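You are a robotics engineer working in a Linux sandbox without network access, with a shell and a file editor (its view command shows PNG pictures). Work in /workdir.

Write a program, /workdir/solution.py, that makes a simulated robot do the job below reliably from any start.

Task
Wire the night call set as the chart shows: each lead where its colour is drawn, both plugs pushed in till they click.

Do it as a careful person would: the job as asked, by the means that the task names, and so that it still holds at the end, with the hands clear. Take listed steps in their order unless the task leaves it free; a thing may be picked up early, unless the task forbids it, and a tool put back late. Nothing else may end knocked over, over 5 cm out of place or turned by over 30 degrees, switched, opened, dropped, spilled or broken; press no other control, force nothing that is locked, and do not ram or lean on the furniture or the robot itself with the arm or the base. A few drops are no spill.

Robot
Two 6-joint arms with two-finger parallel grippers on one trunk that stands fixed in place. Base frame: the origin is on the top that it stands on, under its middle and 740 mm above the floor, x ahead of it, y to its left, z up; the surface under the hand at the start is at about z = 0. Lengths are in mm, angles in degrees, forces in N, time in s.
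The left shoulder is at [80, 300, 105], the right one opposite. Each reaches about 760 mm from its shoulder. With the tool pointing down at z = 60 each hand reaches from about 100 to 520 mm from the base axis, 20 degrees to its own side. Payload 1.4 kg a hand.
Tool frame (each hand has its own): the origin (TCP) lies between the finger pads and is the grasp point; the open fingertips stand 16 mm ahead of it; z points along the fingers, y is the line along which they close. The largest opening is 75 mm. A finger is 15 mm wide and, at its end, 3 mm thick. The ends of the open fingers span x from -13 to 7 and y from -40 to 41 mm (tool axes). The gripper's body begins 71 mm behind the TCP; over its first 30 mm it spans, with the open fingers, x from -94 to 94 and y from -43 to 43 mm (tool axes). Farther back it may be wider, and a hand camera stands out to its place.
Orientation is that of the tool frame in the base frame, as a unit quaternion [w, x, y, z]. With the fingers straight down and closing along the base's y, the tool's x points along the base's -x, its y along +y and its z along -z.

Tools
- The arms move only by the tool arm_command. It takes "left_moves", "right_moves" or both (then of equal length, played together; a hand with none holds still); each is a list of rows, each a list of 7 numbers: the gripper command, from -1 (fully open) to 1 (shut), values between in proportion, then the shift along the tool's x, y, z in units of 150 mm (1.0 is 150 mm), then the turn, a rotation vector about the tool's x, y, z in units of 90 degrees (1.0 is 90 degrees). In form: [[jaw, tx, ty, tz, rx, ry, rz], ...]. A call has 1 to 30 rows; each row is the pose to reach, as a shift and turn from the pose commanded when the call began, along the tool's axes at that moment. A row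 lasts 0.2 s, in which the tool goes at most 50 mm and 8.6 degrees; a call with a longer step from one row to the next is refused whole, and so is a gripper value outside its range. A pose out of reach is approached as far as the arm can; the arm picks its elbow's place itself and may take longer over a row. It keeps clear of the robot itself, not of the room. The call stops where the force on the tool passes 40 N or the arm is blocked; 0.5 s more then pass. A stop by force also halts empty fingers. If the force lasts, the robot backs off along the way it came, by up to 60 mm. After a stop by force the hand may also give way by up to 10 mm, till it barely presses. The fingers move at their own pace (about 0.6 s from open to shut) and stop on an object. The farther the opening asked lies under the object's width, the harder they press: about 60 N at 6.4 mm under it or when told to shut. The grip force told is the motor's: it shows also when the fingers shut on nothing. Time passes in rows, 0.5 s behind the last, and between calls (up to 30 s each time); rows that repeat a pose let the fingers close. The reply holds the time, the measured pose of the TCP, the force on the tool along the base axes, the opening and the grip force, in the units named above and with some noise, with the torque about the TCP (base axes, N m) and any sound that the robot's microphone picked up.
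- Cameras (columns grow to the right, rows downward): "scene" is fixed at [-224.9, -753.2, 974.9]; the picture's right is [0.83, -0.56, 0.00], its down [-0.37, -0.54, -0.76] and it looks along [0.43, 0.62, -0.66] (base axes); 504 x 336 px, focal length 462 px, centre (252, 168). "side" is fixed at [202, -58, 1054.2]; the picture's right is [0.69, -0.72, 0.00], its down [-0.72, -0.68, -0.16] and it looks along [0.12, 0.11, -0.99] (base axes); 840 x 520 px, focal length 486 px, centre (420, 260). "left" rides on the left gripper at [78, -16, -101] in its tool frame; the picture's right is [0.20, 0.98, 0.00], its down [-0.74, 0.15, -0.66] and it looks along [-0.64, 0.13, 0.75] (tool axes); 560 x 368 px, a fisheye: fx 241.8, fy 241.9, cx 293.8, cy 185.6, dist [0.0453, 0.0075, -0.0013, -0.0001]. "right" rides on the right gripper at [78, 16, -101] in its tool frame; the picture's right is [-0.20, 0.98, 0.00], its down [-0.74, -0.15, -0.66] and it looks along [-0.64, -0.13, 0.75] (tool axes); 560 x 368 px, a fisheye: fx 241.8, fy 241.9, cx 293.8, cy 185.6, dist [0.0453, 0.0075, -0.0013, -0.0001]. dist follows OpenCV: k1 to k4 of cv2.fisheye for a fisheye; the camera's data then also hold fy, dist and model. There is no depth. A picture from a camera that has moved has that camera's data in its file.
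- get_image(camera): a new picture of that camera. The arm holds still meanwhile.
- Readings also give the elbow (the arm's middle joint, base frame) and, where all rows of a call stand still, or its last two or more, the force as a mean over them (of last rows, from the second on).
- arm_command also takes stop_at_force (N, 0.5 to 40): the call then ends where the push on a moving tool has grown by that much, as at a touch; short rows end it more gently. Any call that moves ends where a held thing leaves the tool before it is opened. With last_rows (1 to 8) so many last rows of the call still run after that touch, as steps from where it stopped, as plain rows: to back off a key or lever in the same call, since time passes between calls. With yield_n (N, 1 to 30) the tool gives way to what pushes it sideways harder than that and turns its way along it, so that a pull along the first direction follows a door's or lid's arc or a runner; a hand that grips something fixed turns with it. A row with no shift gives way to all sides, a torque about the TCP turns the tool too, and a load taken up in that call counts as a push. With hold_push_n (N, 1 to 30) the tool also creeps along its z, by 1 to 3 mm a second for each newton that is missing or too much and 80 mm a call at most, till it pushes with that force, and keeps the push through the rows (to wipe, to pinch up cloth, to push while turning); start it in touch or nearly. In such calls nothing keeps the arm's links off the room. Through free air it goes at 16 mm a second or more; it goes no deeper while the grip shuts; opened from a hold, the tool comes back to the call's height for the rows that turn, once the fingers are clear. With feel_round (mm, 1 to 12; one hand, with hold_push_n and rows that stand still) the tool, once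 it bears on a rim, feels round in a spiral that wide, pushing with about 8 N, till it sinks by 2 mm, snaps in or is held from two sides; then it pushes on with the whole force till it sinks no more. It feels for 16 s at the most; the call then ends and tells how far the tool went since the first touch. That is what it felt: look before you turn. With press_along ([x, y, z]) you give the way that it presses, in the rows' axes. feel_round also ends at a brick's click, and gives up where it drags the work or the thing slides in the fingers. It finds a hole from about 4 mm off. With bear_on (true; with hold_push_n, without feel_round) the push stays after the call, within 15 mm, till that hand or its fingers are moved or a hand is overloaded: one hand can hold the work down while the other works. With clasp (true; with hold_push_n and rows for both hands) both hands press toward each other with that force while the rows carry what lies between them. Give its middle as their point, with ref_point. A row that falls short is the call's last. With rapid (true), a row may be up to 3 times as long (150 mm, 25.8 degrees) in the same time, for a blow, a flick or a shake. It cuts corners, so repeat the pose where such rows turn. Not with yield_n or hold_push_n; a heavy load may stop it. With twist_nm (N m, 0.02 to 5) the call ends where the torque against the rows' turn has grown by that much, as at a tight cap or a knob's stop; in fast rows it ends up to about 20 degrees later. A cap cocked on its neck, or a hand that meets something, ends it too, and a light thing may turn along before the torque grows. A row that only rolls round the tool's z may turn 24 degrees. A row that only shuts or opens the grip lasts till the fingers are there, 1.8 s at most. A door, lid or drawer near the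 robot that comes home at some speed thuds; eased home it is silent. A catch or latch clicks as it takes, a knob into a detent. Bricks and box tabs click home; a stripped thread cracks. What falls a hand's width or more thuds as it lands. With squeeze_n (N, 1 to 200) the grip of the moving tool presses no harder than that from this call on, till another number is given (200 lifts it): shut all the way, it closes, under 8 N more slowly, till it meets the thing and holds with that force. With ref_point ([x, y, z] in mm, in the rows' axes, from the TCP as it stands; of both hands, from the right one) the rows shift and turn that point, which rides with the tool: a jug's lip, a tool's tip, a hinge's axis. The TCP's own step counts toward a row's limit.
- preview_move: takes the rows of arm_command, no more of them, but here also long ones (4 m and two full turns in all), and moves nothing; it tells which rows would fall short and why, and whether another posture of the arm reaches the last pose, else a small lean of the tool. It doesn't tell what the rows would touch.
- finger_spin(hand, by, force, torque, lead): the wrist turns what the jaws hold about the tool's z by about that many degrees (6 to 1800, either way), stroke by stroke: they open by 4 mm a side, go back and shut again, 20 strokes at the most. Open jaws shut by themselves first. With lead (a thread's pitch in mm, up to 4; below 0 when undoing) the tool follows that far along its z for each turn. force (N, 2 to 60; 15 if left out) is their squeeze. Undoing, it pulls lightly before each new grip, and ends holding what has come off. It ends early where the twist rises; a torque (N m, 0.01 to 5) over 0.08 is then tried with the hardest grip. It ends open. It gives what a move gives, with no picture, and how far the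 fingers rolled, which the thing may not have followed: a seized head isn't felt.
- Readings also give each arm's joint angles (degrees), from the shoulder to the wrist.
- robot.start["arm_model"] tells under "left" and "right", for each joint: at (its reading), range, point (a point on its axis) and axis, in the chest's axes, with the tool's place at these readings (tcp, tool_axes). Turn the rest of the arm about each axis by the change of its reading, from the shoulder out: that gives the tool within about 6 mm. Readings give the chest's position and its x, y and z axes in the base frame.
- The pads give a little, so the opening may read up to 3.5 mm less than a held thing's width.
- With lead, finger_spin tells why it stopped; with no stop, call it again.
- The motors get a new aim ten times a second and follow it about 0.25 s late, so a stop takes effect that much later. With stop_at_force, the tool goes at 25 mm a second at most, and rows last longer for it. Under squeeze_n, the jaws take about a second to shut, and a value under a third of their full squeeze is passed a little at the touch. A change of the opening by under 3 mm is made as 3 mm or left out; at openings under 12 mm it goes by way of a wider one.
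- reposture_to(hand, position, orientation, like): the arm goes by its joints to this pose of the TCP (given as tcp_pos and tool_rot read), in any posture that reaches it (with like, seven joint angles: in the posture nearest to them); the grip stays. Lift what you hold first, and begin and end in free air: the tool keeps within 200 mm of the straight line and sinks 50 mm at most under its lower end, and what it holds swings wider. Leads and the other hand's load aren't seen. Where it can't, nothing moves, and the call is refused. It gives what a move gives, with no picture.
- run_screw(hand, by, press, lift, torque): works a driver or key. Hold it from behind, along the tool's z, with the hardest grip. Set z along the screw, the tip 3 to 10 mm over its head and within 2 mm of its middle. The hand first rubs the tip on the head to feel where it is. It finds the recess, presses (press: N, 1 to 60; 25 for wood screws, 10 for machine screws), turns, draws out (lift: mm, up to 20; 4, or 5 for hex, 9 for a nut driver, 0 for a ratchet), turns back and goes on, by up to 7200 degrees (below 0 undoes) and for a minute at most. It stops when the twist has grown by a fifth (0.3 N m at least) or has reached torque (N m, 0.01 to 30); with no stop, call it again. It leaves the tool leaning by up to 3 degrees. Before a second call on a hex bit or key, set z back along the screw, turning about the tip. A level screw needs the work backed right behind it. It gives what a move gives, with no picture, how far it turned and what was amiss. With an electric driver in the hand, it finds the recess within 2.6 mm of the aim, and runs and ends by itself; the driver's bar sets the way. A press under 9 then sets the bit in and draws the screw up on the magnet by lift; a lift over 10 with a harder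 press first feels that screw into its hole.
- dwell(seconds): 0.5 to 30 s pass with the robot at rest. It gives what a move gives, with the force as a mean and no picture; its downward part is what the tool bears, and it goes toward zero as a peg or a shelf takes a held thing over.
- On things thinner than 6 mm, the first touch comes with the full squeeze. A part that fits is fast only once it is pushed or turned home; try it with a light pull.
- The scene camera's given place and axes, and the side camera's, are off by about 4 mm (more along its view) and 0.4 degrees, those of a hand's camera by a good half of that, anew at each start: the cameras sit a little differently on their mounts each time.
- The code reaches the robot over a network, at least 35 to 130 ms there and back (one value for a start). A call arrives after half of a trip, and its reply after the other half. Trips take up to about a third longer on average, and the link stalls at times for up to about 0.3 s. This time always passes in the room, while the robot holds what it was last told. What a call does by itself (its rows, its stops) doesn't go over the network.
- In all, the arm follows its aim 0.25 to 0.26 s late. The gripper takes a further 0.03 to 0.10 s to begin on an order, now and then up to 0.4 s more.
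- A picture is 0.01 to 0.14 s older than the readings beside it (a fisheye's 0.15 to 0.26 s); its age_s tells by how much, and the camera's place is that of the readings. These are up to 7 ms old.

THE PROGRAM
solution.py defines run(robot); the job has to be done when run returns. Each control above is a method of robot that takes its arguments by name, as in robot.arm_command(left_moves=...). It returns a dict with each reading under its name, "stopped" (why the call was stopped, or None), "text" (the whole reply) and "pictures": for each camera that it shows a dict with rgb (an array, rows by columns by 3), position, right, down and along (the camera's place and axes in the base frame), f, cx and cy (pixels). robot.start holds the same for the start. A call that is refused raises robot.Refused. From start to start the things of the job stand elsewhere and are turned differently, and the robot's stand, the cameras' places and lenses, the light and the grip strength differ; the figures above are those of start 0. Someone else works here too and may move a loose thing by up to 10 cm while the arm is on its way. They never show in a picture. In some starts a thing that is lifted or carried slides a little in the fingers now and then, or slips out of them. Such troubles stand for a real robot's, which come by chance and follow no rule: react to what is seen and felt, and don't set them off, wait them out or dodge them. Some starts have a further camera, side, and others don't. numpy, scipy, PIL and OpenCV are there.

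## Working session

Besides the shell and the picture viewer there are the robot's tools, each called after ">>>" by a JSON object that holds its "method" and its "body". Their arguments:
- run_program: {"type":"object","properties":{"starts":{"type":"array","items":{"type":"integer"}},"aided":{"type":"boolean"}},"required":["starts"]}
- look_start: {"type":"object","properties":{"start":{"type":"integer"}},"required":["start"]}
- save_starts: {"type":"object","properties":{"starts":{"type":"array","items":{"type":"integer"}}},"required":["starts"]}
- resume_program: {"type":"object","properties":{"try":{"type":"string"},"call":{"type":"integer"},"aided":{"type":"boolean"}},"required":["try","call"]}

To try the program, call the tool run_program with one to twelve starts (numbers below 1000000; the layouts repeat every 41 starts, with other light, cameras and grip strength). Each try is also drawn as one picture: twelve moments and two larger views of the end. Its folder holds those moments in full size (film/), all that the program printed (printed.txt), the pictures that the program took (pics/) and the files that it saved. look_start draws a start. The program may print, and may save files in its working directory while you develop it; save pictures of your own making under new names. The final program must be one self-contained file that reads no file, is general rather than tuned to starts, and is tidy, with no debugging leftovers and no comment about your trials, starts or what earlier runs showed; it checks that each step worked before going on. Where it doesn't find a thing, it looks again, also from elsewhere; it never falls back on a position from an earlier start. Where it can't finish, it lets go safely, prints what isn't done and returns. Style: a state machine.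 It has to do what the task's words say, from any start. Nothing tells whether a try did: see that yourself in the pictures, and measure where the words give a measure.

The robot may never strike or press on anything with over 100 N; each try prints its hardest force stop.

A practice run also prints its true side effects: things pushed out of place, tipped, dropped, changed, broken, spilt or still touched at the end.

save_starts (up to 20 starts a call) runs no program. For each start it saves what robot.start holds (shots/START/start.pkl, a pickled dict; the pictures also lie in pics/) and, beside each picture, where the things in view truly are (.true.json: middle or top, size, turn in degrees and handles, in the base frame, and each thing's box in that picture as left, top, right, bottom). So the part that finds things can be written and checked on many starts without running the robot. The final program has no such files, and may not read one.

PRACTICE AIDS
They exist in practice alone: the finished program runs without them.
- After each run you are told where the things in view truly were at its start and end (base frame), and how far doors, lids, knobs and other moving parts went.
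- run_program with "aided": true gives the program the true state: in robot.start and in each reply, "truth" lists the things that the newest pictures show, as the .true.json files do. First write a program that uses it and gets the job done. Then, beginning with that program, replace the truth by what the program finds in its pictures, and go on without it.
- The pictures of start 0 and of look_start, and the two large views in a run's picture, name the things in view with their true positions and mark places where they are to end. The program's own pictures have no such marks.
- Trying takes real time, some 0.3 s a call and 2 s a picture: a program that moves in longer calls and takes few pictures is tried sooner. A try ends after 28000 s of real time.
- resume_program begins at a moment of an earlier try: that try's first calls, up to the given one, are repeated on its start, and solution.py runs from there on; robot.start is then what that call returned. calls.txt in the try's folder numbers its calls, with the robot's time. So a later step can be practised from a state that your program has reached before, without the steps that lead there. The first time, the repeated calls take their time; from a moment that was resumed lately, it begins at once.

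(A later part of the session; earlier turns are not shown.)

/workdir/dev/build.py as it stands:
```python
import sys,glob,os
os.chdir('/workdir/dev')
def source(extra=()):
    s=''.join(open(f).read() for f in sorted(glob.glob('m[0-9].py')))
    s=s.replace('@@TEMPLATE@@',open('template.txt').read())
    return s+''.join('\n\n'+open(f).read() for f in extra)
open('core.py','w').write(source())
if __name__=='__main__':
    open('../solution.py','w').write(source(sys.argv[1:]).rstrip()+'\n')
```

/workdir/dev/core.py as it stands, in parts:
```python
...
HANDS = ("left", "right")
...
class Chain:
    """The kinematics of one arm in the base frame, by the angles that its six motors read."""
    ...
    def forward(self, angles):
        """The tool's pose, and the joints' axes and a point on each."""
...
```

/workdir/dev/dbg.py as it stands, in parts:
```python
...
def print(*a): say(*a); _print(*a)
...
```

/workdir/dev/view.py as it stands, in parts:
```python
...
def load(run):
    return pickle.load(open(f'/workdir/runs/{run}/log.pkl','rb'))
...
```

View /workdir/runs/032_start99/film.png

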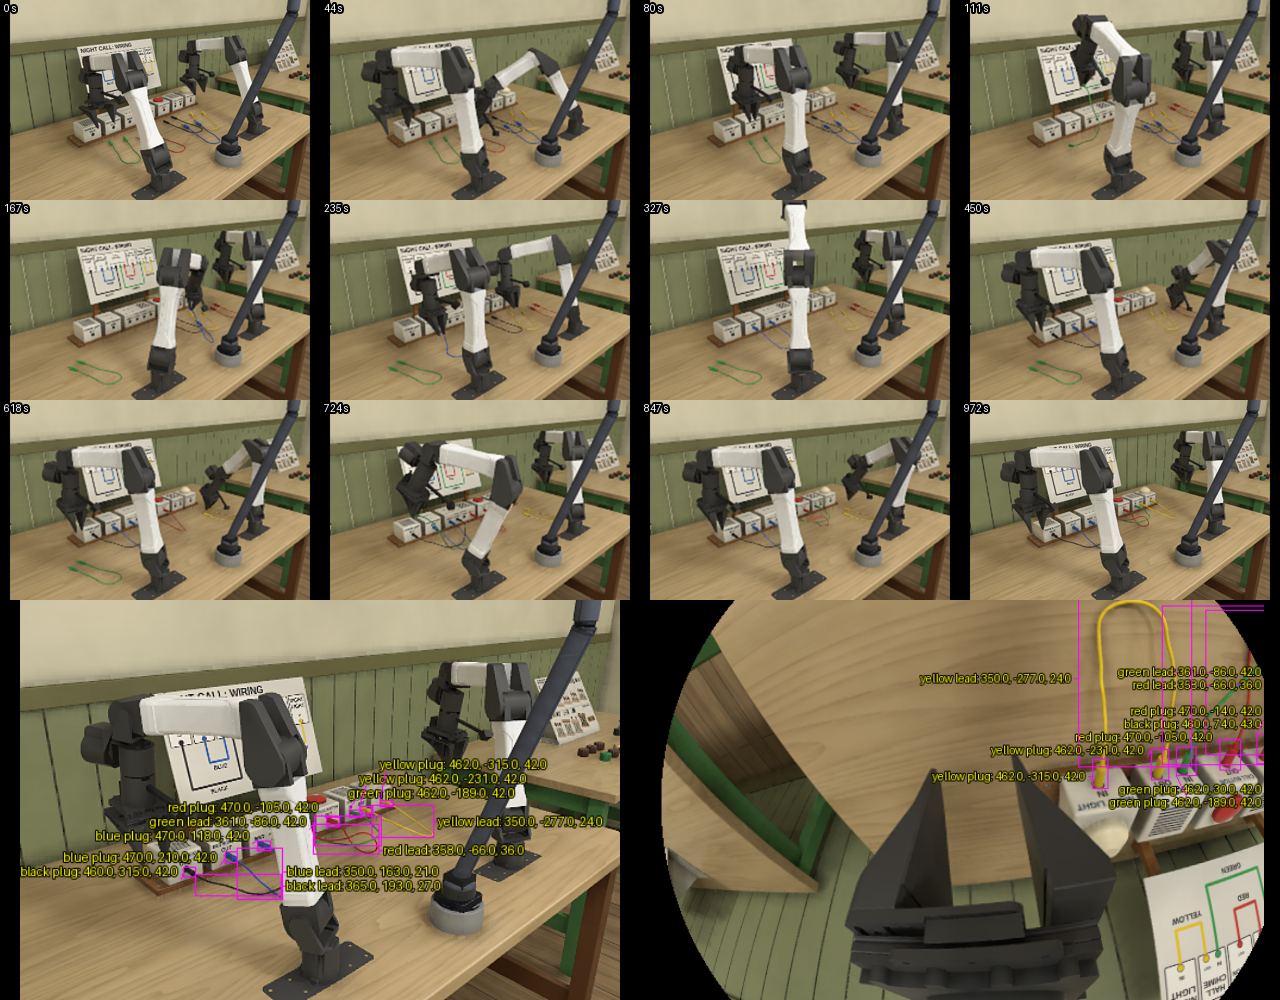

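```bash
cd /workdir/dev; cat off.py; sed -n 186,215p /workdir/runs/032_start99/trace.txt | cut -c1-220; cat > /tmp/q.py <<'E'
import sys
sys.path.insert(0,'/workdir/dev')
from off import *
L=load(sys.argv[1]); a,b=int(sys.argv[2]),int(sys.argv[3])
for name,kw,r,m in L['log'][1:]:
    if a<=m['n']<=b:
        print('---',m['n'],name,m['state'],{k:(len(v),np.round(v[-1],2).tolist()) if k.endswith('moves') else v for k,v in kw.items()})
        if name!='get_image':
            print('\n'.join(l for l in r['text'].split('\n') if not l.startswith(('chest','truth')))[:1100])
E
python3 /tmp/q.py 032_start99 421 429;  python3 /tmp/q.py 032_start99 475 482
```

```text
import build; from core import *; from view import load, sheet
np.set_printoptions(precision=2, suppress=True, linewidth=220)
def views(L, states=None):
    for name,kw,r,m in L['log']:
        if name=='get_image' and 'camera' in m and (states is None or m['state'] in states):
            v=View(r['pictures'][m['hand']], m['hand'], m['angles'], m['opening']); v.set_mount(m['mount']); v.camera=m['camera']; v.marks=m['marks']
            yield v,m,r
def bgr(v, gain=1.0): return np.ascontiguousarray(np.clip(v.rgb[:,:,::-1]*gain,0,255).astype(np.uint8))
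def flip(im): return np.ascontiguousarray(im[::-1,::-1])
def text(im, s): cv2.putText(im,s,(4,16),0,0.5,(255,255,255),1,cv2.LINE_AA); return im
def crop_held(v, held, colour, Z=5, half=(34,46), gain=1.4, extra=()):
    k=KINDS[colour]; c=np.round(v.pixels(np.array([-4.,0,16]), v.mount)).astype(int)
    x0,y0=c[0]-half[0],c[1]-half[1]
    im=cv2.resize(bgr(v,gain)[y0:y0+2*half[1],x0:x0+2*half[0]],None,fx=Z,fy=Z,interpolation=cv2.INTER_CUBIC)
    for H,col in ((held,(255,255,255)),)+tuple(extra):
      if H is not None:
        for rings in (k.grip,k.boot,k.rings((k.half,2.5),(k.tip,2.5))):
            cv2.polylines(im,[cv2.convexHull(((v.pixels(apply(H,rings),v.mount)+.5-[x0,y0])*Z).astype(np.int32))],True,col,1)
    return flip(im)
COL=dict(black=(255,255,255),blue=(255,80,0),green=(0,220,0),red=(0,0,255),yellow=(0,230,230))
def share_im(T):
    return np.clip(sum(T.shares[c][...,None]*np.array(COL[c]) for c in COL)*(0.3+0.7*T.view.free[...,None]),0,255).astype(np.uint8)
trouble in set_down: the left hand is held back
#479 t668 cpu0.0 recover: 
#480 t690 cpu0.2 lay_down: 
#497 t692 cpu0.0 release: 
#499 t708 cpu3.8 survey: gre(-125,470,39 f0.98) gre(-162,115,-75 f0.97) yel(-141,-288,1 f0.98) yel(-92,-350,4 f0.98) marks [9, 20, 17, 15, 17, 9, 9, 9, 13, 10]
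#514 t708 cpu1.1 choose: left green(-125,470,40) behind 0 turned 0 skew 0 way 0 -> SOCKET 4 other (-110,-189,0)
#514 t714 cpu0.4 approach: [-124.9  474.4] yaw 35.5 fit 0.97 way 0 under {}
#516 t718 cpu0.0 reach_down: 
#520 t720 cpu0.0 grip: held [-0.3  0.   0.8  0.  -0.2  0. ] w 11.1 roll -30 sag [-0.1  0.2 -0.2 -0.1 -0.  -0.1]
#522 t733 cpu0.1 lift: 
#531 t743 cpu0.4 set_down: 
#533 t748 cpu0.1 carry: 
     look inspect marks 17 tip [ 1.3 16.5  1.8] turn [-30.1  -0.8   0.3] [(array([ 7.6, -8. ,  0.7]), -6)]
#537 t754 cpu0.1 inspect: held [-1.5 -0.2  1.6  0.   7.4  0. ] w 11.1 roll -30 sag [-0.   0.   0.  -0.3  0.  -0. ]
     look align marks 19 tip [-5.6  0.4 -2.7] turn [-30.1   0.2  -0. ] [(array([ 8.3, -8. ,  0.8]), 0)]
     look align marks 20 tip [-5.2  0.2  0.5] turn [-29.9  -0.3  -0. ] [(array([ 8.8, -7.7,  0.8]), 0)]
#541 t758 cpu0.2 align: 
     lean -1.0 1 -> 0.7 askew [ 0.  -0.1 -0. ] e 1.1 Fx -1 
     lean 0.0 7 -> 4.9 askew [ 0.  -0.5  0.4] e 5.1 Fx -8 
     lean 5.0 10 -> 9.0 askew [ 0.  -0.6  0.8] e 7.8 Fx -14 
#545 t762 cpu0.0 enter: 
     lean 14.0 13 -> 14.3 askew [ 0.  -0.4  0.6] e 10.6 Fx -20 CLICK
     lean 15.0 16 -> 14.6 askew [ 0.  -0.2  0.2] e 13.4 Fx -22 CLICK
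     lean 14.0 0 -> 13.6 askew [ 0.   0.2 -0.4] e 0.9 Fx -4 CLICK
#548 t765 cpu0.0 press: 
#551 t768 cpu0.0 release: 
#553 t784 cpu3.6 survey: gre(-141,-179,-57 f0.98) yel(-141,-288,1 f0.98) yel(-92,-350,4 f0.98) marks [17, 7, 14, 14, 8, 20, 13, 10, 9, 9]
#568 t784 cpu0.7 choose: left green(-141,-179,-58) behind 0 turned 0 skew 0 way 0 -> SOCKET 7 other 
#568 t790 cpu0.4 approach: [-141.9 -179.2] yaw -58.3 fit 0.99 way 0 under {}
#570 t794 cpu0.2 reach_down: 
--- 421 arm_command reach_down {'right_moves': (4, [1.0, 0.14, -0.01, 0.25, -0.0, -0.01, -0.01])}
clock: 586.9
left_tcp_pos: [322.3, 451.9, 172.5]
left_tool_rot: [0.082, 0.021, 0.996, 0.014]
left_ft_force: [-3.2, -2.3, -3.5]
left_ft_torque: [0.05, 0.04, 0.05]
left_grip_width: 20.0
left_grasp_force: 0.0
left_joint angles: [-27.7, 7.7, 0.0, 84.6, 78.7, 86.8, -29.8]
left_elbow: [109.0, 325.9, 367.0]
right_tcp_pos: [350.3, -287.0, 32.3]
right_tool_rot: [0.287, 0.249, 0.922, -0.069]
right_ft_force: [-1.9, -0.3, 2.2]
right_ft_torque: [0.03, 0.11, 0.04]
right_grip_width: 0.0
right_grasp_force: 43.2
right_joint angles: [9.3, -9.1, 0.0, 137.7, 23.0, 110.3, 34.4]
right_elbow: [39.2, -302.9, 366.0]
right joints allow a turn about the tool's z of: [80.0, -160.0]
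--- 422 arm_command reach_down {'right_moves': (2, [0.35, 0.0, 0.0, 0.0, 0.0, 0.0, 0.0])}
clock: 588.1
left_tcp_pos: [322.3, 451.9, 172.5]
left_tool_rot: [0.082, 0.021, 0.996, 0.014]
left_ft_force: [-3.5, -2.0, -3.4]
left_mean force: [-3.71, -3.14, -3.01]
left_ft_torque: [0.03, 0.05, 0.02]
left_grip_width: 20.0
left_grasp_force: 0.0
left_joint angles: [-27.7, 7.7, 0.0, 84.6, 78.7, 86.8, -29.8]
left_elbow: [109.0, 325.9, 367.0]
right_tcp_pos: [349.2, -287.7, 29.8]
right_tool_rot: [0.284, 0.248, 0.923, -0.071]
right_ft_force: [1.9, 0.6, 1.1]
right_mean force: [0.63, 0.86, 1.39]
right_ft_torque: [0.05, 0.05, 0.0]
right_grip_width: 24.1
right_grasp_force: 0.0
right_joint angles: [9.3, -8.7, 0.0, 138.0, 22.8, 110.4, 34.3]
right_elbow: [40.0, -303.1, 366.1]
right joints allow a turn about the tool's z of: [80.0, -160.0]
--- 423 arm_command reach_down {'right_moves': (4, [0.35, 0.06, -0.0, 0.09, -0.0, -0.0, 0.0])}
clock: 589.5
left_tcp_pos: [322.3, 451.9, 172.5]
left_tool_rot: [0.082, 0.021, 0.996, 0.014]
left_ft_force: [-4.1, -2.2, -3.5]
left_ft_torque: [0.05, 0.06, 0.04]
left_grip_width: 20.0
left_grasp_force: 0.0
left_joint angles: [-27.7, 7.7, 0.0, 84.6, 78.7, 86.8, -29.8]
left_elbow: [109.0, 325.9, 367.0]
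right_tcp_pos: [350.5, -288.0, 16.8]
right_tool_rot: [0.287, 0.247, 0.923, -0.071]
right_ft_force: [-1.5, 1.2, 4.8]
right_ft_torque: [0.03, -0.05, -0.03]
right_grip_width: 24.1
right_grasp_force: 0.0
right_joint angles: [9.3, -7.1, 0.0, 140.0, 18.8, 110.4, 34.1]
right_elbow: [46.9, -301.9, 366.9]
right joints allow a turn about the tool's z of: [80.0, -160.0]
--- 424 get_image reach_down {'camera': 'right'}
--- 425 arm_command grip {'right_moves': (2, [1.0, 0.0, 0.0, 0.0, 0.0, 0.0, 0.0])}
clock: 591.1
left_tcp_pos: [322.3, 451.7, 172.7]
left_tool_rot: [0.082, 0.021, 0.996, 0.015]
left_ft_force: [0.7, -0.3, 0.0]
left_mean force: [-3.01, -3.12, -3.11]
left_ft_torque: [0.03, 0.02, 0.04]
left_grip_width: 20.0
left_grasp_force: 0.1
left_joint angles: [-27.6, 7.7, 0.0, 84.6, 78.7, 86.9, -29.8]
left_elbow: [109.0, 325.9, 367.0]
right_tcp_pos: [351.7, -287.1, 17.4]
right_tool_rot: [0.289, 0.248, 0.922, -0.069]
right_ft_force: [0.1, 0.8, -0.2]
right_mean force: [-1.24, 0.63, 4.06]
right_ft_torque: [0.02, 0.02, 0.02]
right_grip_width: 10.7
right_grasp_force: 55.6
right_joint angles: [9.4, -7.1, 0.0, 140.0, 18.5, 110.4, 34.2]
right_elbow: [46.9, -301.9, 366.9]
right joints allow a turn about the tool's z of: [80.0, -160.0]
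stops so far: 1, the hardest at 40 N
stopped in row 2 (right hand): the force on the tool passed its limit at 40 N (the readings are from after the stop); the commanded pose is now the measured one
--- 426 reposture_to grip {'hand': 'right', 'position': [351.7, -287.1, 17.4], 'orientation': [0.289, 0.248, 0.922, -0.069], 'like': [9.4, -7.1, 0.0, 140.0, 18.5, 110.4, 34.2]}
clock: 591.9
left_tcp_pos: [322.4, 451.6, 172.6]
left_tool_rot: [0.082, 0.021, 0.996, 0.015]
left_ft_force: [0.7, -0.6, -0.1]
left_ft_torque: [-0.01, -0.01, -0.01]
left_grip_width: 20.0
left_grasp_force: 0.0
left_joint angles: [-27.6, 7.7, 0.0, 84.6, 78.7, 86.9, -29.8]
left_elbow: [109.0, 325.9, 367.0]
right_tcp_pos: [351.7, -286.9, 17.4]
right_tool_rot: [0.289, 0.248, 0.922, -0.069]
right_ft_force: [-0.6, -0.6, -0.1]
right_ft_torque: [0.02, 0.0, 0.01]
right_grip_width: 10.7
right_grasp_force: 56.0
right_joint angles: [9.4, -7.1, 0.0, 140.0, 18.5, 110.4, 34.2]
right_elbow: [46.9, -301.9, 366.9]
stops so far: 1, the hardest at 40 N
--- 427 arm_command grip {'right_moves': (2, [1.0, 0.0, 0.0, 0.0, 0.0, 0.0, 0.0])}
clock: 592.9
left_tcp_pos: [322.4, 451.6, 172.6]
left_tool_rot: [0.082, 0.021, 0.996, 0.015]
left_ft_force: [0.3, -0.8, -0.2]
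left_mean force: [-0.08, -0.11, -0.04]
left_ft_torque: [-0.02, -0.01, 0.0]
left_grip_width: 20.0
left_grasp_force: 0.0
left_joint angles: [-27.6, 7.7, 0.0, 84.6, 78.7, 86.9, -29.8]
left_elbow: [109.0, 325.9, 367.0]
right_tcp_pos: [351.7, -286.9, 17.4]
right_tool_rot: [0.289, 0.248, 0.922, -0.069]
right_ft_force: [-0.7, 0.6, 0.4]
right_mean force: [0.12, -0.25, 0.11]
right_ft_torque: [0.0, 0.02, 0.02]
right_grip_width: 10.7
right_grasp_force: 55.6
right_joint angles: [9.4, -7.1, 0.0, 140.0, 18.5, 110.4, 34.2]
right_elbow: [46.9, -301.9, 366.9]
right joints allow a turn about the tool's z of: [80.0, -160.0]
stops so far: 1, the hardest at 40 N
--- 428 get_image grip {'camera': 'right'}
--- 429 arm_command lift {'right_moves': (3, [1.0, -0.16, 0.02, -0.2, -0.0, -0.01, 0.0])}
clock: 594.4
left_tcp_pos: [322.4, 451.6, 172.6]
left_tool_rot: [0.082, 0.021, 0.996, 0.015]
left_ft_force: [-0.1, 0.1, 0.6]
left_ft_torque: [0.01, -0.03, -0.01]
left_grip_width: 20.0
left_grasp_force: 0.1
left_joint angles: [-27.6, 7.7, 0.0, 84.6, 78.7, 86.9, -29.8]
left_elbow: [109.0, 325.9, 367.0]
right_tcp_pos: [351.8, -287.6, 50.0]
right_tool_rot: [0.289, 0.248, 0.922, -0.069]
right_ft_force: [0.0, 0.8, -3.2]
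right_ft_torque: [0.0, -0.09, -0.06]
right_grip_width: 10.7
right_grasp_force: 56.0
right_joint angles: [9.3, -10.7, 0.0, 134.8, 27.3, 110.4, 34.0]
right_elbow: [31.9, -305.1, 364.0]
right joints allow a turn about the tool's z of: [80.0, -160.0]
stops so far: 1, the hardest at 40 N
--- 475 arm_command lift {'left_moves': (4, [1.0, -0.41, 0.03, -0.06, -0.01, -0.11, 0.0])}
clock: 657.6
left_tcp_pos: [360.4, 434.9, 470.7]
left_tool_rot: [0.56, -0.148, 0.803, 0.142]
left_ft_force: [-1.7, -1.6, -9.4]
left_ft_torque: [-0.02, 0.03, -0.03]
left_grip_width: 10.7
left_grasp_force: 56.3
left_joint angles: [-23.0, -4.1, 0.0, 45.3, 68.3, 91.4, -3.2]
left_elbow: [60.9, 300.2, 367.9]
right_tcp_pos: [327.1, -443.0, 169.3]
right_tool_rot: [0.064, 0.014, 0.998, -0.001]
right_ft_force: [-3.3, 2.1, -2.6]
right_ft_torque: [-0.06, -0.03, -0.04]
right_grip_width: 20.0
right_grasp_force: 0.0
right_joint angles: [-26.4, 10.3, 0.0, 82.4, 80.7, 86.9, -24.6]
right_elbow: [120.0, -330.2, 365.1]
left joints allow a turn about the tool's z of: [110.0, -120.0]
stops so far: 1, the hardest at 40 N
--- 476 arm_command lift {'left_moves': (3, [1.0, -0.38, 0.01, 0.01, -0.0, -0.1, -0.0])}
clock: 658.9
left_tcp_pos: [379.1, 442.9, 530.0]
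left_tool_rot: [0.631, -0.138, 0.748, 0.155]
left_ft_force: [-2.2, -2.1, -4.7]
left_ft_torque: [0.04, -0.06, -0.03]
left_grip_width: 10.7
left_grasp_force: 56.6
left_joint angles: [-23.3, 8.2, 0.0, 19.7, 71.1, 91.0, -3.2]
left_elbow: [113.1, 323.0, 366.0]
right_tcp_pos: [327.1, -443.0, 169.3]
right_tool_rot: [0.064, 0.014, 0.998, -0.001]
right_ft_force: [-3.5, 2.8, -3.1]
right_ft_torque: [-0.1, 0.01, -0.06]
right_grip_width: 20.0
right_grasp_force: 0.1
right_joint angles: [-26.4, 10.3, 0.0, 82.4, 80.7, 86.9, -24.6]
right_elbow: [120.0, -330.2, 365.1]
left joints allow a turn about the tool's z of: [110.0, -120.0]
stops so far: 1, the hardest at 40 N
--- 477 arm_command set_down {'left_moves': (24, [1.0, 0.05, -4.0, -1.7, 0.9, -0.31, -0.09])}
clock: 664.7
left_tcp_pos: [394.6, -211.8, 516.0]
left_tool_rot: [0.719, 0.295, 0.512, -0.367]
left_ft_force: [0.1, 0.8, 0.6]
left_ft_torque: [0.06, 0.12, 0.04]
left_grip_width: 10.7
left_grasp_force: 56.0
left_joint angles: [57.0, 42.3, 0.0, 14.2, 15.8, 90.0, -2.9]
left_elbow: [168.1, 134.1, 300.0]
right_tcp_pos: [327.1, -443.0, 169.3]
right_tool_rot: [0.064, 0.014, 0.998, -0.001]
right_ft_force: [-4.0, 2.2, -2.8]
right_ft_torque: [-0.1, -0.03, -0.04]
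right_grip_width: 20.0
right_grasp_force: 0.1
right_joint angles: [-26.4, 10.3, 0.0, 82.4, 80.7, 86.9, -24.6]
right_elbow: [120.0, -330.2, 365.1]
left joints allow a turn about the tool's z of: [110.0, -110.0]
stops so far: 1, the hardest at 40 N
--- 478 arm_command set_down {'left_moves': (25, [1.0, 1.64, -0.33, -1.96, -0.11, 0.81, -0.06])}
clock: 665.6
left_tcp_pos: [395.9, -214.5, 512.2]
left_tool_rot: [0.717, 0.296, 0.513, -0.367]
left_ft_force: [-0.5, 1.6, 0.2]
left_ft_torque: [0.08, 0.09, 0.09]
left_grip_width: 10.7
left_grasp_force: 56.1
left_joint angles: [57.0, 42.0, 0.0, 15.7, 14.8, 89.9, -2.9]
left_elbow: [167.1, 134.9, 301.0]
left hand out of reach, approached as far as the arm can: row 1 (row 1: the arm is stretched; short by 9.0 mm and 1.0 degrees)
right_tcp_pos: [327.1, -443.1, 169.3]
right_tool_rot: [0.064, 0.014, 0.998, -0.001]
right_ft_force: [-3.3, 3.0, -2.3]
right_ft_torque: [-0.08, -0.03, -0.05]
right_grip_width: 20.0
right_grasp_force: 0.0
right_joint angles: [-26.4, 10.3, 0.0, 82.4, 80.7, 86.9, -24.6]
right_elbow: [120.0, -330.2, 365.1]
left joints allow a turn about the tool's z of: [110.0, -110.0]
stops so far: 1, the hardest at 40 N
--- 479 reposture_to set_down {'hand': 'left', 'position': [395.9, -214.5, 512.2], 'orientation': [0.717, 0.296, 0.513, -0.367], 'like': [57.0, 42.0, 0.0, 15.7, 14.8, 89.9, -2.9]}
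clock: 666.4
left_tcp_pos: [398.2, -217.3, 503.3]
left_tool_rot: [0.71, 0.301, 0.522, -0.363]
left_ft_force: [-0.7, 1.3, -1.3]
left_ft_torque: [-0.06, -0.04, -0.05]
left_grip_width: 10.7
left_grasp_force: 55.6
left_joint angles: [57.0, 42.7, 0.0, 15.4, 16.1, 90.0, -2.9]
left_elbow: [168.1, 133.1, 299.0]
right_tcp_pos: [327.1, -443.0, 169.3]
right_tool_rot: [0.064, 0.014, 0.998, -0.001]
right_ft_force: [-3.2, 3.0, -3.8]
right_ft_torque: [-0.03, 0.03, -0.06]
right_grip_width: 20.0
right_grasp_force: 0.0
right_joint angles: [-26.4, 10.3, 0.0, 82.4, 80.7, 86.9, -24.6]
right_elbow: [120.0, -330.2, 365.1]
stops so far: 1, the hardest at 40 N
--- 480 arm_command recover {'left_moves': (3, [1.0, 0.04, -0.05, -0.02, 0.0, 0.01, 0.01])}
clock: 667.6
left_tcp_pos: [392.5, -221.5, 494.9]
left_tool_rot: [0.709, 0.306, 0.523, -0.362]
left_ft_force: [4.3, -6.6, 5.6]
left_ft_torque: [0.08, 0.05, -0.06]
left_grip_width: 10.7
left_grasp_force: 55.7
left_joint angles: [57.8, 36.4, 0.0, 29.3, 8.8, 90.4, -3.4]
left_elbow: [154.1, 151.1, 318.0]
right_tcp_pos: [327.1, -443.1, 169.3]
right_tool_rot: [0.064, 0.014, 0.998, -0.001]
right_ft_force: [-4.1, 3.7, -2.2]
right_ft_torque: [-0.05, 0.0, -0.06]
right_grip_width: 20.0
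right_grasp_force: 0.1
right_joint angles: [-26.4, 10.3, 0.0, 82.4, 80.7, 86.9, -24.6]
right_elbow: [120.0, -330.2, 365.1]
left joints allow a turn about the tool's z of: [110.0, -120.0]
stops so far: 1, the hardest at 40 N
--- 481 arm_command lay_down {'left_moves': (3, [1.0, 0.19, 0.17, -0.3, -0.02, 0.15, -0.0])}
clock: 668.9
left_tcp_pos: [393.4, -179.5, 460.1]
left_tool_rot: [0.651, 0.336, 0.601, -0.319]
left_ft_force: [4.4, -7.0, 6.1]
left_ft_torque: [-0.01, -0.01, -0.01]
left_grip_width: 10.7
left_grasp_force: 56.5
left_joint angles: [55.4, 27.1, 0.0, 39.8, 20.2, 90.1, -3.1]
left_elbow: [139.1, 185.1, 340.0]
right_tcp_pos: [327.1, -443.0, 169.3]
right_tool_rot: [0.064, 0.014, 0.998, -0.001]
right_ft_force: [-2.3, 3.2, -3.7]
right_ft_torque: [-0.04, 0.0, -0.09]
right_grip_width: 20.0
right_grasp_force: 0.1
right_joint angles: [-26.4, 10.3, 0.0, 82.4, 80.7, 86.9, -24.6]
right_elbow: [120.0, -330.2, 365.1]
left joints allow a turn about the tool's z of: [110.0, -120.0]
stops so far: 1, the hardest at 40 N
--- 482 arm_command lay_down {'left_moves': (3, [1.0, 0.12, 0.12, -0.3, -0.01, 0.12, -0.0])}
clock: 670.1
left_tcp_pos: [386.8, -130.6, 440.3]
left_tool_rot: [0.591, 0.358, 0.666, -0.28]
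left_ft_force: [3.4, -4.9, 5.2]
left_ft_torque: [0.0, -0.03, 0.04]
left_grip_width: 10.7
left_grasp_force: 55.9
left_joint angles: [52.8, 22.8, 0.0, 38.6, 36.8, 89.1, -3.0]
left_elbow: [134.0, 202.0, 348.1]
right_tcp_pos: [327.1, -443.0, 169.3]
right_tool_rot: [0.064, 0.014, 0.998, -0.001]
right_ft_force: [-3.3, 3.3, -2.7]
right_ft_torque: [-0.06, -0.01, -0.08]
right_grip_width: 20.0
right_grasp_force: 0.0
right_joint angles: [-26.4, 10.3, 0.0, 82.4, 80.7, 86.9, -24.6]
right_elbow: [120.0, -330.2, 365.1]
left joints allow a turn about the tool's z of: [110.0, -120.0]
stops so far: 1, the hardest at 40 N
```

```bash
cd /workdir/dev; cat m5.py
```

```text
# ---------------------------------------------------------------------------------------------------- planning

CARRY_HEIGHT = 130
# How high the fingers are when a lead that hangs from them touches the table, and when it is carried over the others.
HANGING_HEIGHT, FLIGHT_HEIGHT = 440, 515
# How far apart the two legs of a lead's bend lie when nothing pulls at it.
LEGS_APART = 68
# The fingers' lowest corner and the corners of the camera's case (tool axes).
CORNER = np.array([6.0, 0, 16])
CAMERA_CASE = grid((62, 96), (-34, 0, 34), (-118, -84))
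# Sections of a finger (tool axes): z, the x of its front and back edges, and its thickness.
FINGER_SECTIONS = np.array([[16, -6, 6, 3], [-10, -25, 7, 8], [-35, -43, 7, 24], [-52, -65, 7, 25], [-62, -94, 7, 25]])


def grip_of(frame, height=0.0, turned=False):
    """The hand's pose for gripping a plug or cord on the table from behind or, turned, from its front."""
    tool = hand_pose([*apply(frame, [6 if turned else -6, 0, 0])[:2], height], yaw_of(frame) + 180 * turned, TILT)
    return shifted(tool, -tool[:3, :3] @ CORNER)


def usual_hold(kind):
    """A plug's pose in the hand that has gripped it as planned."""
    plug = plug_pose([0, 0, kind.radius], 0)
    return inverse(grip_of(plug)) @ plug


def plug_facing(socket, kind, roll, offset, turn=(0, 0, 0)):
    """The pose of a plug, rolled about its pin, with its tip at an offset from a socket's mouth, turned about that."""
    mouth = from_twist([0, SOCKET_Y[socket], SOCKET_Z, *turn]) @ from_twist([0, 0, 0, roll, 0, 0])
    return mouth @ plug_pose(np.add([-kind.tip, 0, 0], offset), 0)


def raised(tool, height):
    return shifted(tool, [0, 0, max(0, height - tool[2, 3])])


def lifted_off(tool):
    """The pose in which the open fingers have left what they gripped."""
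    return tool @ pose(np.eye(3), [-13, 0, -34])


def bearing(tool):
    """The yaw along which a hand's camera looks."""
    return np.degrees(np.arctan2(-tool[0, 1], tool[1, 1]))


def above(frame, height, ahead=0, beside=0):
    """A point at some height over the table, ahead of and beside something that lies there."""
    return np.r_[apply(frame, [ahead, beside, 0])[:2], height]


def hand_fits(tool, opening, filled):
    """Whether the hand can come down to this pose past the units and the plugs in the filled sockets."""
    sections = np.linspace(FINGER_SECTIONS[:-1], FINGER_SECTIONS[1:], 5).reshape(-1, 4)
    finger = np.concatenate([grid(np.linspace(front, back, 4), [opening / 2, opening / 2 + thickness], [z])
                             for z, front, back, thickness in sections])
    x, y, z = apply(tool, np.r_[finger, finger * [1, -1, 1], BODY, CAMERA_CASE]).T
    top = np.select([x > 14, x > -1.5, x > -14], [100, 86, 17], -10) * (np.abs(y) < 375)
    for socket in filled:
        top = np.maximum(top, np.select([x > -33, x > -50], [52, 45]) * (np.abs(y - SOCKET_Y[socket]) < 10))
    return not np.any((top > 0) & (z < top))


def count_near(marks, places, within):
    """How many of the marks lie near each of the places."""
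    return sum(np.linalg.norm((places - mark)[..., :2], axis=-1) < within for mark in marks)


def cheapest(costs, choices, further_cost):
    """The least cost and its choice.  The further cost is slow to tell, so it is asked only of those that can win."""
    least, best = np.inf, None
    for index in np.argsort(costs):
        if costs[index] >= least:
            break
        cost = costs[index] + further_cost(choices[index])
        if cost < least:
            least, best = cost, choices[index]
    return least, best


class Errand:
    """One plug's way.

    A hand grips the plug, or its cord some length behind it, and takes it to a socket or lays it down on a spot.
    If the lead's other end is free, the whole lead is lifted off the table, and that end is set down first.
    The hand comes from behind or, turned, from the front.  If it comes askew, the fingers turn the plug as they shut.
    """

    def __init__(self, plug, hand, behind=0, turned=False, skew=0):
        self.plug, self.kind, self.colour, self.hand = plug, plug.kind, plug.colour, hand
        self.behind, self.turned, self.skew = behind, turned, skew
        self.radius = 2.0 if behind else plug.kind.radius
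        self.opening = 2 * self.radius + (16 if behind else 12) + 0.35 * abs(skew)
        self.socket = self.roll = self.spot = self.other_spot = self.origin = None
        self.setbacks = 0

    def frame(self, back=0):
        """The pose of the part to grip, or of the cord some length back from it."""
        return self.plug.course.frame(self.behind + back) if self.behind + back else self.plug.frame

    def tool(self, height):
        return grip_of(self.frame() @ plug_pose([0, 0, 0], self.skew), height, self.turned)

    def laying(self, spot, height):
        """The hand's pose that has the plug on a spot."""
        return grip_of(spot @ plug_pose([-self.behind, 0, 0], 0), height, self.turned)

    def under_fingers(self, points):
        """Whether the fingers land on or catch each point (0 to 1), given from the part to grip."""
        ahead, beside, _ = np.moveaxis(apply(plug_pose([0, 0, 0], 180 * self.turned - self.skew), points), -1, 0)
        return (np.abs(ahead + 3) <= 10) * np.interp(np.abs(beside) - self.opening / 2, [1, 5], [1, 0])

    def in_the_way(self):
        """How many square mm of cord show where the fingers come."""
        course = self.plug.course
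        fingers = self.under_fingers(grid(self.behind - Course.BEHIND, Course.BESIDE, [0])).reshape(course.low.shape)
        stray = course.own * (np.abs(Course.BESIDE) > np.where(Course.BEHIND[:, None] < 20, self.kind.radius + 5, 8))
        return 2 * float((fingers * (np.maximum(course.low, 0.3 * course.high) + 0.5 * stray)).sum())


class Planner:
    """Chooses what to do next with the plugs that lie on the table.

    The leads are wired one at a time from left to right, an inner one before the one around it.  Leads that lie on the
    next one, or where it is to hang, are laid aside first, so that none gets caught in another.  The places where a
    grip has failed or a plug was laid before are shunned.
    """
    AROUND = grid(np.arange(-200, 61, 3), np.arange(-60, 61, 3), [0])
    NEED_OF_ROOM = np.maximum(np.exp(-(AROUND ** 2).sum(axis=1) / 35 ** 2),
                              0.1 * (AROUND[:, 0] < 0) * (np.abs(AROUND[:, 1]) < 30))

    def __init__(self, job):
        self.rig, self.scene, self.plugs = job.rig, job.scene, job.plugs
        self.wiring, self.filled, self.failed, self.laid = job.wiring, job.filled, job.failed, job.laid
        self.order = sorted(KINDS, key=lambda colour: self.sockets(colour)[-1])
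        self.first_plugs = functools.lru_cache(None)(self.first_plugs)
        self.takers = functools.lru_cache(None)(self.takers)

    # ------------------------------------------------------------ the leads

    def sockets(self, colour):
        return [socket for socket, wanted in enumerate(self.wiring) if wanted == colour]

    def empty_socket(self, colour):
        return min(set(self.sockets(colour)) - self.filled)

    def free(self, colour):
        """Whether neither end of a lead is plugged in."""
        return self.filled.isdisjoint(self.sockets(colour))

    def plugs_of(self, *colours):
        return [plug for plug in self.plugs if plug.colour in colours]

    def mate(self, plug):
        """The lead's other plug, or the plug itself if no other is seen."""
        return next((other for other in self.plugs_of(plug.colour) if other is not plug), plug)

    def side(self, plug):
        """1 for the plug on the left leg of its lead's bend, -1 for the one on the right."""
        beyond = self.mate(plug).course.frame(110 if self.mate(plug) is not plug else 200)
        return 1 if (inverse(plug.course.frame(110)) @ beyond)[1, 3] < 0 else -1

    def hidden_by(self, colour, other):
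        """At how many places one lead is hidden where another's cord runs."""
        cord = [point for plug in self.plugs_of(other) for point in plug.course.points[Course.KNOTS >= -24]]
        return sum(count_near(cord, plug.course.frame(behind)[:3, 3], 10) > 0
                   for plug in self.plugs_of(colour) for behind in plug.course.under[other])

    def lying_on(self, colour):
        """The free leads that lie on this one."""
        return {other for other in filter(self.free, others(colour))
                if self.hidden_by(colour, other) > self.hidden_by(other, colour)}

    def intrusion(self, colour, points):
        """How far a row of points reaches into the room that a lead needs before its sockets."""
        ys = SOCKET_Y[self.sockets(colour)]
        return np.minimum(points[..., 0] + 235, np.ptp(ys) / 2 + 30 - np.abs(points[..., 1] - ys.mean())).max(axis=-1)

    # ------------------------------------------------------------ what the hands can do

    def can_grip(self, hand, tool, spare=8):
        in_reach = all(self.rig.reach(hand, raised(tool, z), spare) is not None for z in (0, 95))
        return in_reach and hand_fits(tool, 28, self.filled)

    def can_surely_grip(self, hand, spot):
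        """Whether a hand can grip a plug that has been put on a spot and has come to lie a little off it."""
        return all(self.can_grip(hand, grip_of(spot @ plug_pose([-30, 0, 0], turn))) for turn in (-20, 20))

    def can_lay(self, errand, spot):
        return self.can_grip(errand.hand, errand.laying(spot, 0))

    def hover(self, hand, spot, turned=False):
        """The place over which a hand holds a hanging lead, so that the lower plug comes to lie on a spot."""
        return shifted(spot, (-50 if turned else 35) * unit((spot[:3, 3] - self.rig.shoulder(hand)) * [1, 1, 0]))

    def can_set_down(self, hand, spot):
        return np.linalg.norm((above(self.hover(hand, spot), 0, 25) - self.rig.shoulder(hand))[:2]) < 625

    def across(self, hand, socket):
        """How far a hand has to reach to its side for a socket."""
        return abs(SOCKET_Y[socket] - self.rig.shoulder(hand)[1])

    def roll_at(self, hand, socket, held=None):
        """How the hand is rolled at a socket, or None if it can't serve it.

        Leaning toward its own side, a hand reaches farther across and shares the push among its wrist's joints.
        """
        kind = KINDS[self.wiring[socket]]
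        held, spare = (usual_hold(kind), 26) if held is None else (held, 18)
        for roll in np.array([38, 30, 20, 10]) * (-1 if hand == "left" else 1):
            home = plug_facing(socket, kind, roll, [kind.pin, 0, 0]) @ inverse(held)
            if (hand_fits(home, 2 * kind.radius + 12, self.filled) and self.rig.reach(hand, home, spare) is not None
                    and self.rig.reach(hand, raised(home, CARRY_HEIGHT), 12) is not None):
                return roll
        return None

    def takers(self, socket):
        """The hands that can serve a socket, each with its roll.  At its far end a hand sees too little of the row."""
        far_end = {"left": len(SOCKET_Y) - 1, "right": 0}
        rolls = {hand: self.roll_at(hand, socket) for hand in HANDS if socket != far_end[hand]}
        return {hand: roll for hand, roll in rolls.items() if roll}

    def grip_cost(self, errand):
        """What speaks against a grip: cords by the fingers or over the lead, failures near it, and an awkward hold."""
        frame, failed, under = errand.frame(), self.failed[errand.colour], errand.plug.course.under
        caught = sum(errand.under_fingers(apply(inverse(frame), plug.course.line)).sum()
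                     for plug in self.plugs_of(*others(errand.colour)))
        threaded = any(np.any(under[other] > errand.behind) for other in under if not self.free(other))
        strained = not self.can_grip(errand.hand, errand.tool(0), 22)
        return (max(errand.in_the_way(), 6 * caught)
                + 12 * count_near(failed, frame[:3, 3], 12) + 8 * count_near(failed, frame[:3, 3], 40)
                + 3 * strained + 15 * threaded
                + 8 * bool(errand.behind) + errand.behind / 12 + 25 * errand.turned + abs(errand.skew) / 4)

    # ------------------------------------------------------------ where to put things

    def clutter(self, colour, spots):
        """What speaks against putting a plug of this colour on each of the spots."""
        cords = self.scene.cords(np.array([apply(spot, self.AROUND) for spot in spots]), others(colour))
        return cords @ self.NEED_OF_ROOM + 6 * count_near(self.laid[colour], np.array(spots)[:, :3, 3], 45)

    def spot_before(self, socket, possible, yaws=(0,)):
        """The cost and pose of the best spot from which to take a plug to a socket when its other end is in."""
        y, colour = SOCKET_Y[socket], self.wiring[socket]
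        other_y = SOCKET_Y[self.sockets(colour)].sum() - y
        places = grid([-85, -110, -145, -185, -225], y + np.arange(-240, 241, 15), [0])
        far = np.linalg.norm(places - [-110, y, 0], axis=1) / 20
        taut = np.interp(np.linalg.norm(places - [-50, other_y, 0], axis=1), [280, 340], [0, 40])
        crossed = np.interp((places[:, 1] - other_y) * np.sign(y - other_y), [0, 80], [30, 0])
        costs = self.clutter(colour, [plug_pose(place, 0) for place in places]) + far + taut + crossed

        def further_cost(spot):
            if not possible(spot):
                return np.inf
            return 25 * (not any(self.can_surely_grip(hand, spot) for hand in self.takers(socket)))

        return cheapest([cost + abs(yaw) / 8 for cost in costs for yaw in yaws],
                        [plug_pose(place, yaw) for place in places for yaw in yaws], further_cost)

    def first_plugs(self, colour):
        """For each hand and side of a free lead to begin with: the cost, the socket and the spot for the other end."""
        found = {}
        for side, (socket, other) in zip((1, -1), itertools.permutations(self.sockets(colour))):
            for hand in self.takers(socket):
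                cost, spot = self.spot_before(other, functools.partial(self.can_set_down, hand))
                if spot is not None and abs(spot[1, 3] - SOCKET_Y[other]) < 130:
                    found[hand, side] = cost, socket, spot
        return found

    def lay_aside(self, errand):
        """Give an errand the best lane for its whole lead: clear of the others and of the room that they need first."""
        colour, side = errand.colour, self.side(errand.plug)
        lanes = [plug_pose(place, np.interp(place[1], [-590, -350, 350, 590], [-25, 0, 0, 25]))
                 for place in grid([-90, -120], np.arange(-585, 586, 15), [0])]
        ends = [{end: lane @ plug_pose([0, end * LEGS_APART / 2, 0], 0) for end in (1, -1)} for lane in lanes]
        area = grid(np.arange(-200, 41, 4), np.linspace(-0.5, 0.5, 18) * LEGS_APART, [0])
        areas = np.array([apply(lane, area) for lane in lanes])
        costs = sum(self.clutter(colour, [spots[end] for spots in ends]) for end in (1, -1)) / 2
        costs += np.array([abs(lane[1, 3] - SOCKET_Y[self.sockets(colour)].mean()) / 100 for lane in lanes])
        for earlier in self.order[:self.order.index(colour)]:
            costs += np.interp(self.intrusion(earlier, areas), [-50, 0, 60], [0, 25, 50])
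            costs += 40 * ((self.scene.cords(areas, [earlier]) > 0.5).sum(axis=1) > 10) * self.free(earlier)

        def held_spot(spots):
            return spots[side] @ plug_pose([-110, 90 * side, 0], 110 * side) if errand.turned else spots[side]

        def further_cost(spots):
            if not (self.can_set_down(errand.hand, spots[-side]) and self.can_lay(errand, held_spot(spots))):
                return np.inf
            return 25 * (not any(self.can_surely_grip(hand, spots[end]) for hand, end in self.first_plugs(colour)))

        cost, best = cheapest(costs, ends, further_cost)
        if best:
            errand.spot, errand.other_spot = held_spot(best), best[-side]
        return cost

    def lay_handy(self, errand, socket):
        """Give an errand the best spot from which its plug can be taken to a socket."""
        yaws = np.sign(errand.plug.yaw) * np.array([0, 35, 60, 80]) if errand.turned else [0]
        cost, errand.spot = self.spot_before(socket, functools.partial(self.can_lay, errand), yaws)
        return cost

    # ------------------------------------------------------------ the choice

    def grips(self, plug):
        """The ways to take hold of a plug or its cord."""
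        places = [0, *np.intersect1d(plug.course.lying, np.arange(34, 150, 8))]
        errands = [Errand(plug, hand, behind, turned)
                   for hand, turned, behind in itertools.product(HANDS, (False, True), places)]
        errands += [Errand(plug, hand, skew=skew) for hand in HANDS for skew in (-36, -18, 18, 36)]
        return [errand for errand in errands if self.can_grip(errand.hand, errand.tool(0))]

    def complete(self, way):
        """Give an errand its socket or its spot, and tell what that costs."""
        errand, wire = way
        colour, hand = errand.colour, errand.hand
        if not wire:
            return self.lay_aside(errand) if self.free(colour) else self.lay_handy(errand, self.empty_socket(colour))
        if self.free(colour):
            beginning = self.first_plugs(colour).get((hand, self.side(errand.plug)))
            cost, errand.socket, errand.other_spot = beginning or (np.inf, None, None)
        else:
            cost, errand.socket = 0, self.empty_socket(colour)
        if errand.socket is None or hand not in self.takers(errand.socket):
            return np.inf
        errand.roll = self.takers(errand.socket)[hand]
        return cost + self.across(hand, errand.socket) / 200

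    def hindrances(self, target):
        """The leads to lay aside before this one is wired, and what it costs to leave them where they are."""
        intrusions = [(self.intrusion(target, plug.course.points[Course.KNOTS >= -32]), plug.colour)
                      for plug in self.plugs_of(*filter(self.free, others(target))) if self.free(target)]
        to_clear = {colour for depth, colour in intrusions if depth > 10}
        for _ in KINDS:
            to_clear = to_clear.union(*map(self.lying_on, to_clear or {target}))
        return to_clear, np.interp(max(intrusions, default=[0])[0], [5, 15, 60], [0, 35, 80])

    def choose(self):
        """The best errand, or None.  A lead with one end in is finished first."""
        if not self.plugs:
            return None
        target = min(filter(self.plugs_of, self.order), key=self.free)
        to_clear, crowding = self.hindrances(target)
        costs, ways = [], []
        for plug in self.plugs:
            burden = 40 * bool(self.lying_on(plug.colour))
            wiring = crowding if plug.colour == target else 200
            laying = 25 + wiring if plug.colour == target or plug.colour not in to_clear else 0
            for errand in self.grips(plug):
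                cost = self.grip_cost(errand) + burden
                costs.append(cost + laying + 12 * len(self.laid[plug.colour]))
                ways.append((errand, False))
                if not errand.behind and not errand.turned:
                    costs.append(cost + wiring)
                    ways.append((copy.copy(errand), True))
        _, way = cheapest(costs, ways, self.complete)
        return way and way[0]

    def reseating(self, socket):
        """The errand for a plug that sticks in its socket without having clicked, or None."""
        colour, rolls = self.wiring[socket], self.takers(socket)
        if not rolls:
            return None
        hand = min(rolls, key=lambda hand: self.across(hand, socket))
        frame = plug_facing(socket, KINDS[colour], rolls[hand], [0.7 * KINDS[colour].pin, 0, 0])
        errand = Errand(Sighting(colour, frame), hand)
        errand.socket, errand.roll = socket, rolls[hand]
        return errand
```

```bash
cd /workdir/dev; cat > /tmp/q2.py <<'E'
import sys,glob,os,gc
sys.path.insert(0,'/workdir/dev')
from off import *
first=True
for d in sorted(glob.glob('/workdir/runs/03[12]_*/log.pkl')):
    run=d.split('/')[-2]
    L=load(run)
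    if first:
        ch=Chain(L['log'][0][2],'left'); print(ch.limits); first=False
        for e in range(0,50,4):
            a=ch.home.copy(); a[2]=e
            f,ax,p=ch.forward(a); print(e, np.linalg.norm(np.cross(p[3]-p[1],ax[1])).round(1), end='; ')
        print()
    el=[]
    for name,kw,r,m in L['log'][1:]:
        if name=='arm_command':
            for h in HANDS:
                e=r[h+'_joint angles'][3]
                if e<30: el.append((m['n'],m['state'][:4],e))
            for l in r['text'].split('\n'):
                if 'out of reach' in l or l.startswith('stopped'): print('   ',run,m['n'],m['state'],[len(v) for v in kw.values()],l[:200], r['clock']-last)
        if 'clock' in r: last=r['clock']
    print(run,el)
    del L; gc.collect()
E
python3 /tmp/q2.py; grep -h "out of reach" /workdir/runs/02[4-9]_*/calls.txt | head; head -c 1500 /workdir/runs/032_start99/calls.txt
```

```text
[[-148.  173.]
 [ -88.  118.]
 [   2.  175.]
 [ -88.   88.]
 [   2.  178.]
 [-118.  118.]]
0 512.6; 4 514.5; 8 515.7; 12 516.3; 16 516.3; 20 515.6; 24 514.3; 28 512.4; 32 509.8; 36 506.7; 40 502.9; 44 498.5; 48 493.5; 
    031_start45 413 lay_down [3] right hand out of reach, approached as far as the arm can: row 2 (row 2: the arm would meet the robot's body; short by 3.0 mm and 1.0 degrees) 1.1000000000000227
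    031_start45 967 set_down [17] right hand out of reach, approached as far as the arm can: row 14 (row 14: the arm can't take that pose from this posture; short by 11.0 mm and 2.0 degrees) 3.7000000000000455
    031_start45 1104 grip [2] stopped in row 1 (right hand): the force on the tool passed its limit at 40 N (the readings are from after the stop); the commanded pose is now the measured one 1.099999999999909
031_start45 [(33, 'lift', 22.6), (34, 'lift', 22.7), (35, 'lift', 23.6), (36, 'set_', 23.8), (72, 'lift', 29.2), (73, 'lift', 29.7), (74, 'lift', 24.6), (152, 'set_', 26.6), (495, 'set_', 27.2), (534, 'set_', 29.9), (874, 'set_', 28.8), (966, 'lift', 29.5), (967, 'set_', 21.9), (1010, 'set_', 20.1), (1115, 'lift', 28.9), (1116, 'set_', 24.8), (1155, 'set_', 15.8), (1203, 'carr', 26.2)]
031_start53 [(35, 'lift', 29.8), (36, 'set_', 21.0), (114, 'lift', 15.3), (115, 'set_', 25.1), (167, 'set_', 22.7), (299, 'lift', 28.2), (456, 'rele', 26.9), (573, 'rele', 21.7), (601, 'rele', 19.7), (690, 'rele', 24.3), (786, 'lift', 24.5), (787, 'lift', 25.6), (832, 'set_', 23.0), (927, 'lift', 29.0)]
031_start57 [(74, 'lift', 25.3), (111, 'lift', 25.9), (237, 'lift', 27.0), (329, 'lift', 22.3), (633, 'lift', 25.3), (783, 'lift', 26.4), (784, 'set_', 22.5), (878, 'lift', 25.1)]
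031_start58 [(112, 'lift', 26.8), (113, 'lift', 29.1), (114, 'lift', 29.1), (211, 'set_', 29.6), (402, 'lift', 25.9), (537, 'set_', 19.3), (629, 'set_', 17.4), (807, 'lift', 24.7), (808, 'set_', 27.7)]
031_start66 [(75, 'set_', 27.7), (269, 'lift', 27.6), (273, 'set_', 27.8), (441, 'lift', 24.0), (444, 'set_', 23.3), (551, 'set_', 29.4), (653, 'set_', 21.4)]
032_start104 [(35, 'lift', 28.2), (71, 'lift', 26.5), (76, 'set_', 24.6), (112, 'lift', 19.2), (251, 'lift', 22.1), (352, 'lift', 29.5), (456, 'lift', 28.3)]
032_start117 [(113, 'lift', 29.6), (259, 'lift', 26.0), (260, 'lift', 24.1), (359, 'set_', 24.1)]
032_start86 [(33, 'lift', 21.4), (34, 'lift', 21.4), (35, 'lift', 22.0), (36, 'set_', 24.8), (253, 'lift', 19.5), (254, 'set_', 27.5), (390, 'lift', 29.9), (391, 'set_', 18.4), (506, 'set_', 28.3), (545, 'set_', 14.6)]
032_start91 [(75, 'lift', 24.4), (320, 'set_', 29.3), (500, 'lift', 24.3), (646, 'lift', 29.6)]
032_start94 [(35, 'lift', 28.1), (36, 'set_', 23.4), (74, 'lift', 19.9), (75, 'set_', 24.8), (186, 'lift', 20.5), (187, 'set_', 21.4), (266, 'set_', 22.1), (366, 'lift', 22.6), (444, 'lift', 29.8), (445, 'set_', 17.6), (547, 'lift', 24.5), (548, 'set_', 28.7)]
    032_start99 425 grip [2] stopped in row 2 (right hand): the force on the tool passed its limit at 40 N (the readings are from after the stop); the commanded pose is now the measured one 1.6000000000000227
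    032_start99 478 set_down [25] left hand out of reach, approached as far as the arm can: row 1 (row 1: the arm is stretched; short by 9.0 mm and 1.0 degrees) 0.8999999999999773
032_start99 [(111, 'lift', 19.5), (112, 'lift', 28.5), (219, 'lift', 26.1), (328, 'set_', 23.1), (436, 'lift', 15.8), (476, 'lift', 19.7), (477, 'set_', 14.2), (478, 'set_', 15.7), (480, 'reco', 29.3), (484, 'lay_', 25.0)]
1 2.6 s reposture_to
2 3.4 s reposture_to
3 5.8 s arm_command
4 5.9 s get_image
5 7.1 s get_image
6 10.2 s arm_command
7 10.3 s get_image
8 10.5 s get_image
9 13.9 s arm_command
10 14.0 s get_image
11 14.3 s get_image
12 18.7 s arm_command
13 18.8 s get_image
14 19.0 s get_image
15 21.6 s arm_command
16 21.7 s get_image
17 22.0 s get_image
18 29.8 s arm_command
19 29.9 s get_image
20 37.5 s arm_command
21 37.6 s get_image
22 39.4 s arm_command
23 40.6 s arm_command
24 42.2 s arm_command
25 42.3 s get_image
26 43.6 s arm_command
27 43.7 s get_image
28 45.1 s arm_command
29 46.7 s arm_command
30 48.5 s arm_command
31 50.1 s arm_command
32 51.5 s arm_command
33 52.9 s arm_command
34 54.4 s arm_command
35 55.8 s arm_command
36 60.9 s arm_command
37 65.7 s arm_command
38 67.3 s arm_command
39 68.8 s arm_command
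40 69.8 s arm_command
41 71.2 s arm_command
42 72.2 s arm_command
43 73.6 s arm_command
44 76.7 s arm_command
45 76.8 s get_image
46 77.0 s get_image
47 79.6 s arm_command
48 79.7 s get_image
49 79.8 s get_image
50 82.4 s arm_command
51 82.5 s get_image
52 82.7 s get_image
53 87.1 s arm_command
54 87.2 s get_image
55 87.4 s get_image
56 90.0 s arm_command
57 90.1 s get_image
58 90.4 s get_image
59 99.2 s arm_command
60 99.3 s get_image
61 101.1 s arm_command
62 102.3 s arm_command
63 103.7 s arm_command
64 103.8 s get_image
65 105.1 s arm_command
66 105.2 s get_image
67 106.5 s arm_command
68 108.0 s arm_command
69 109.6 s arm_command
70 111.0 s arm_command
71 112.4 s arm_c
```

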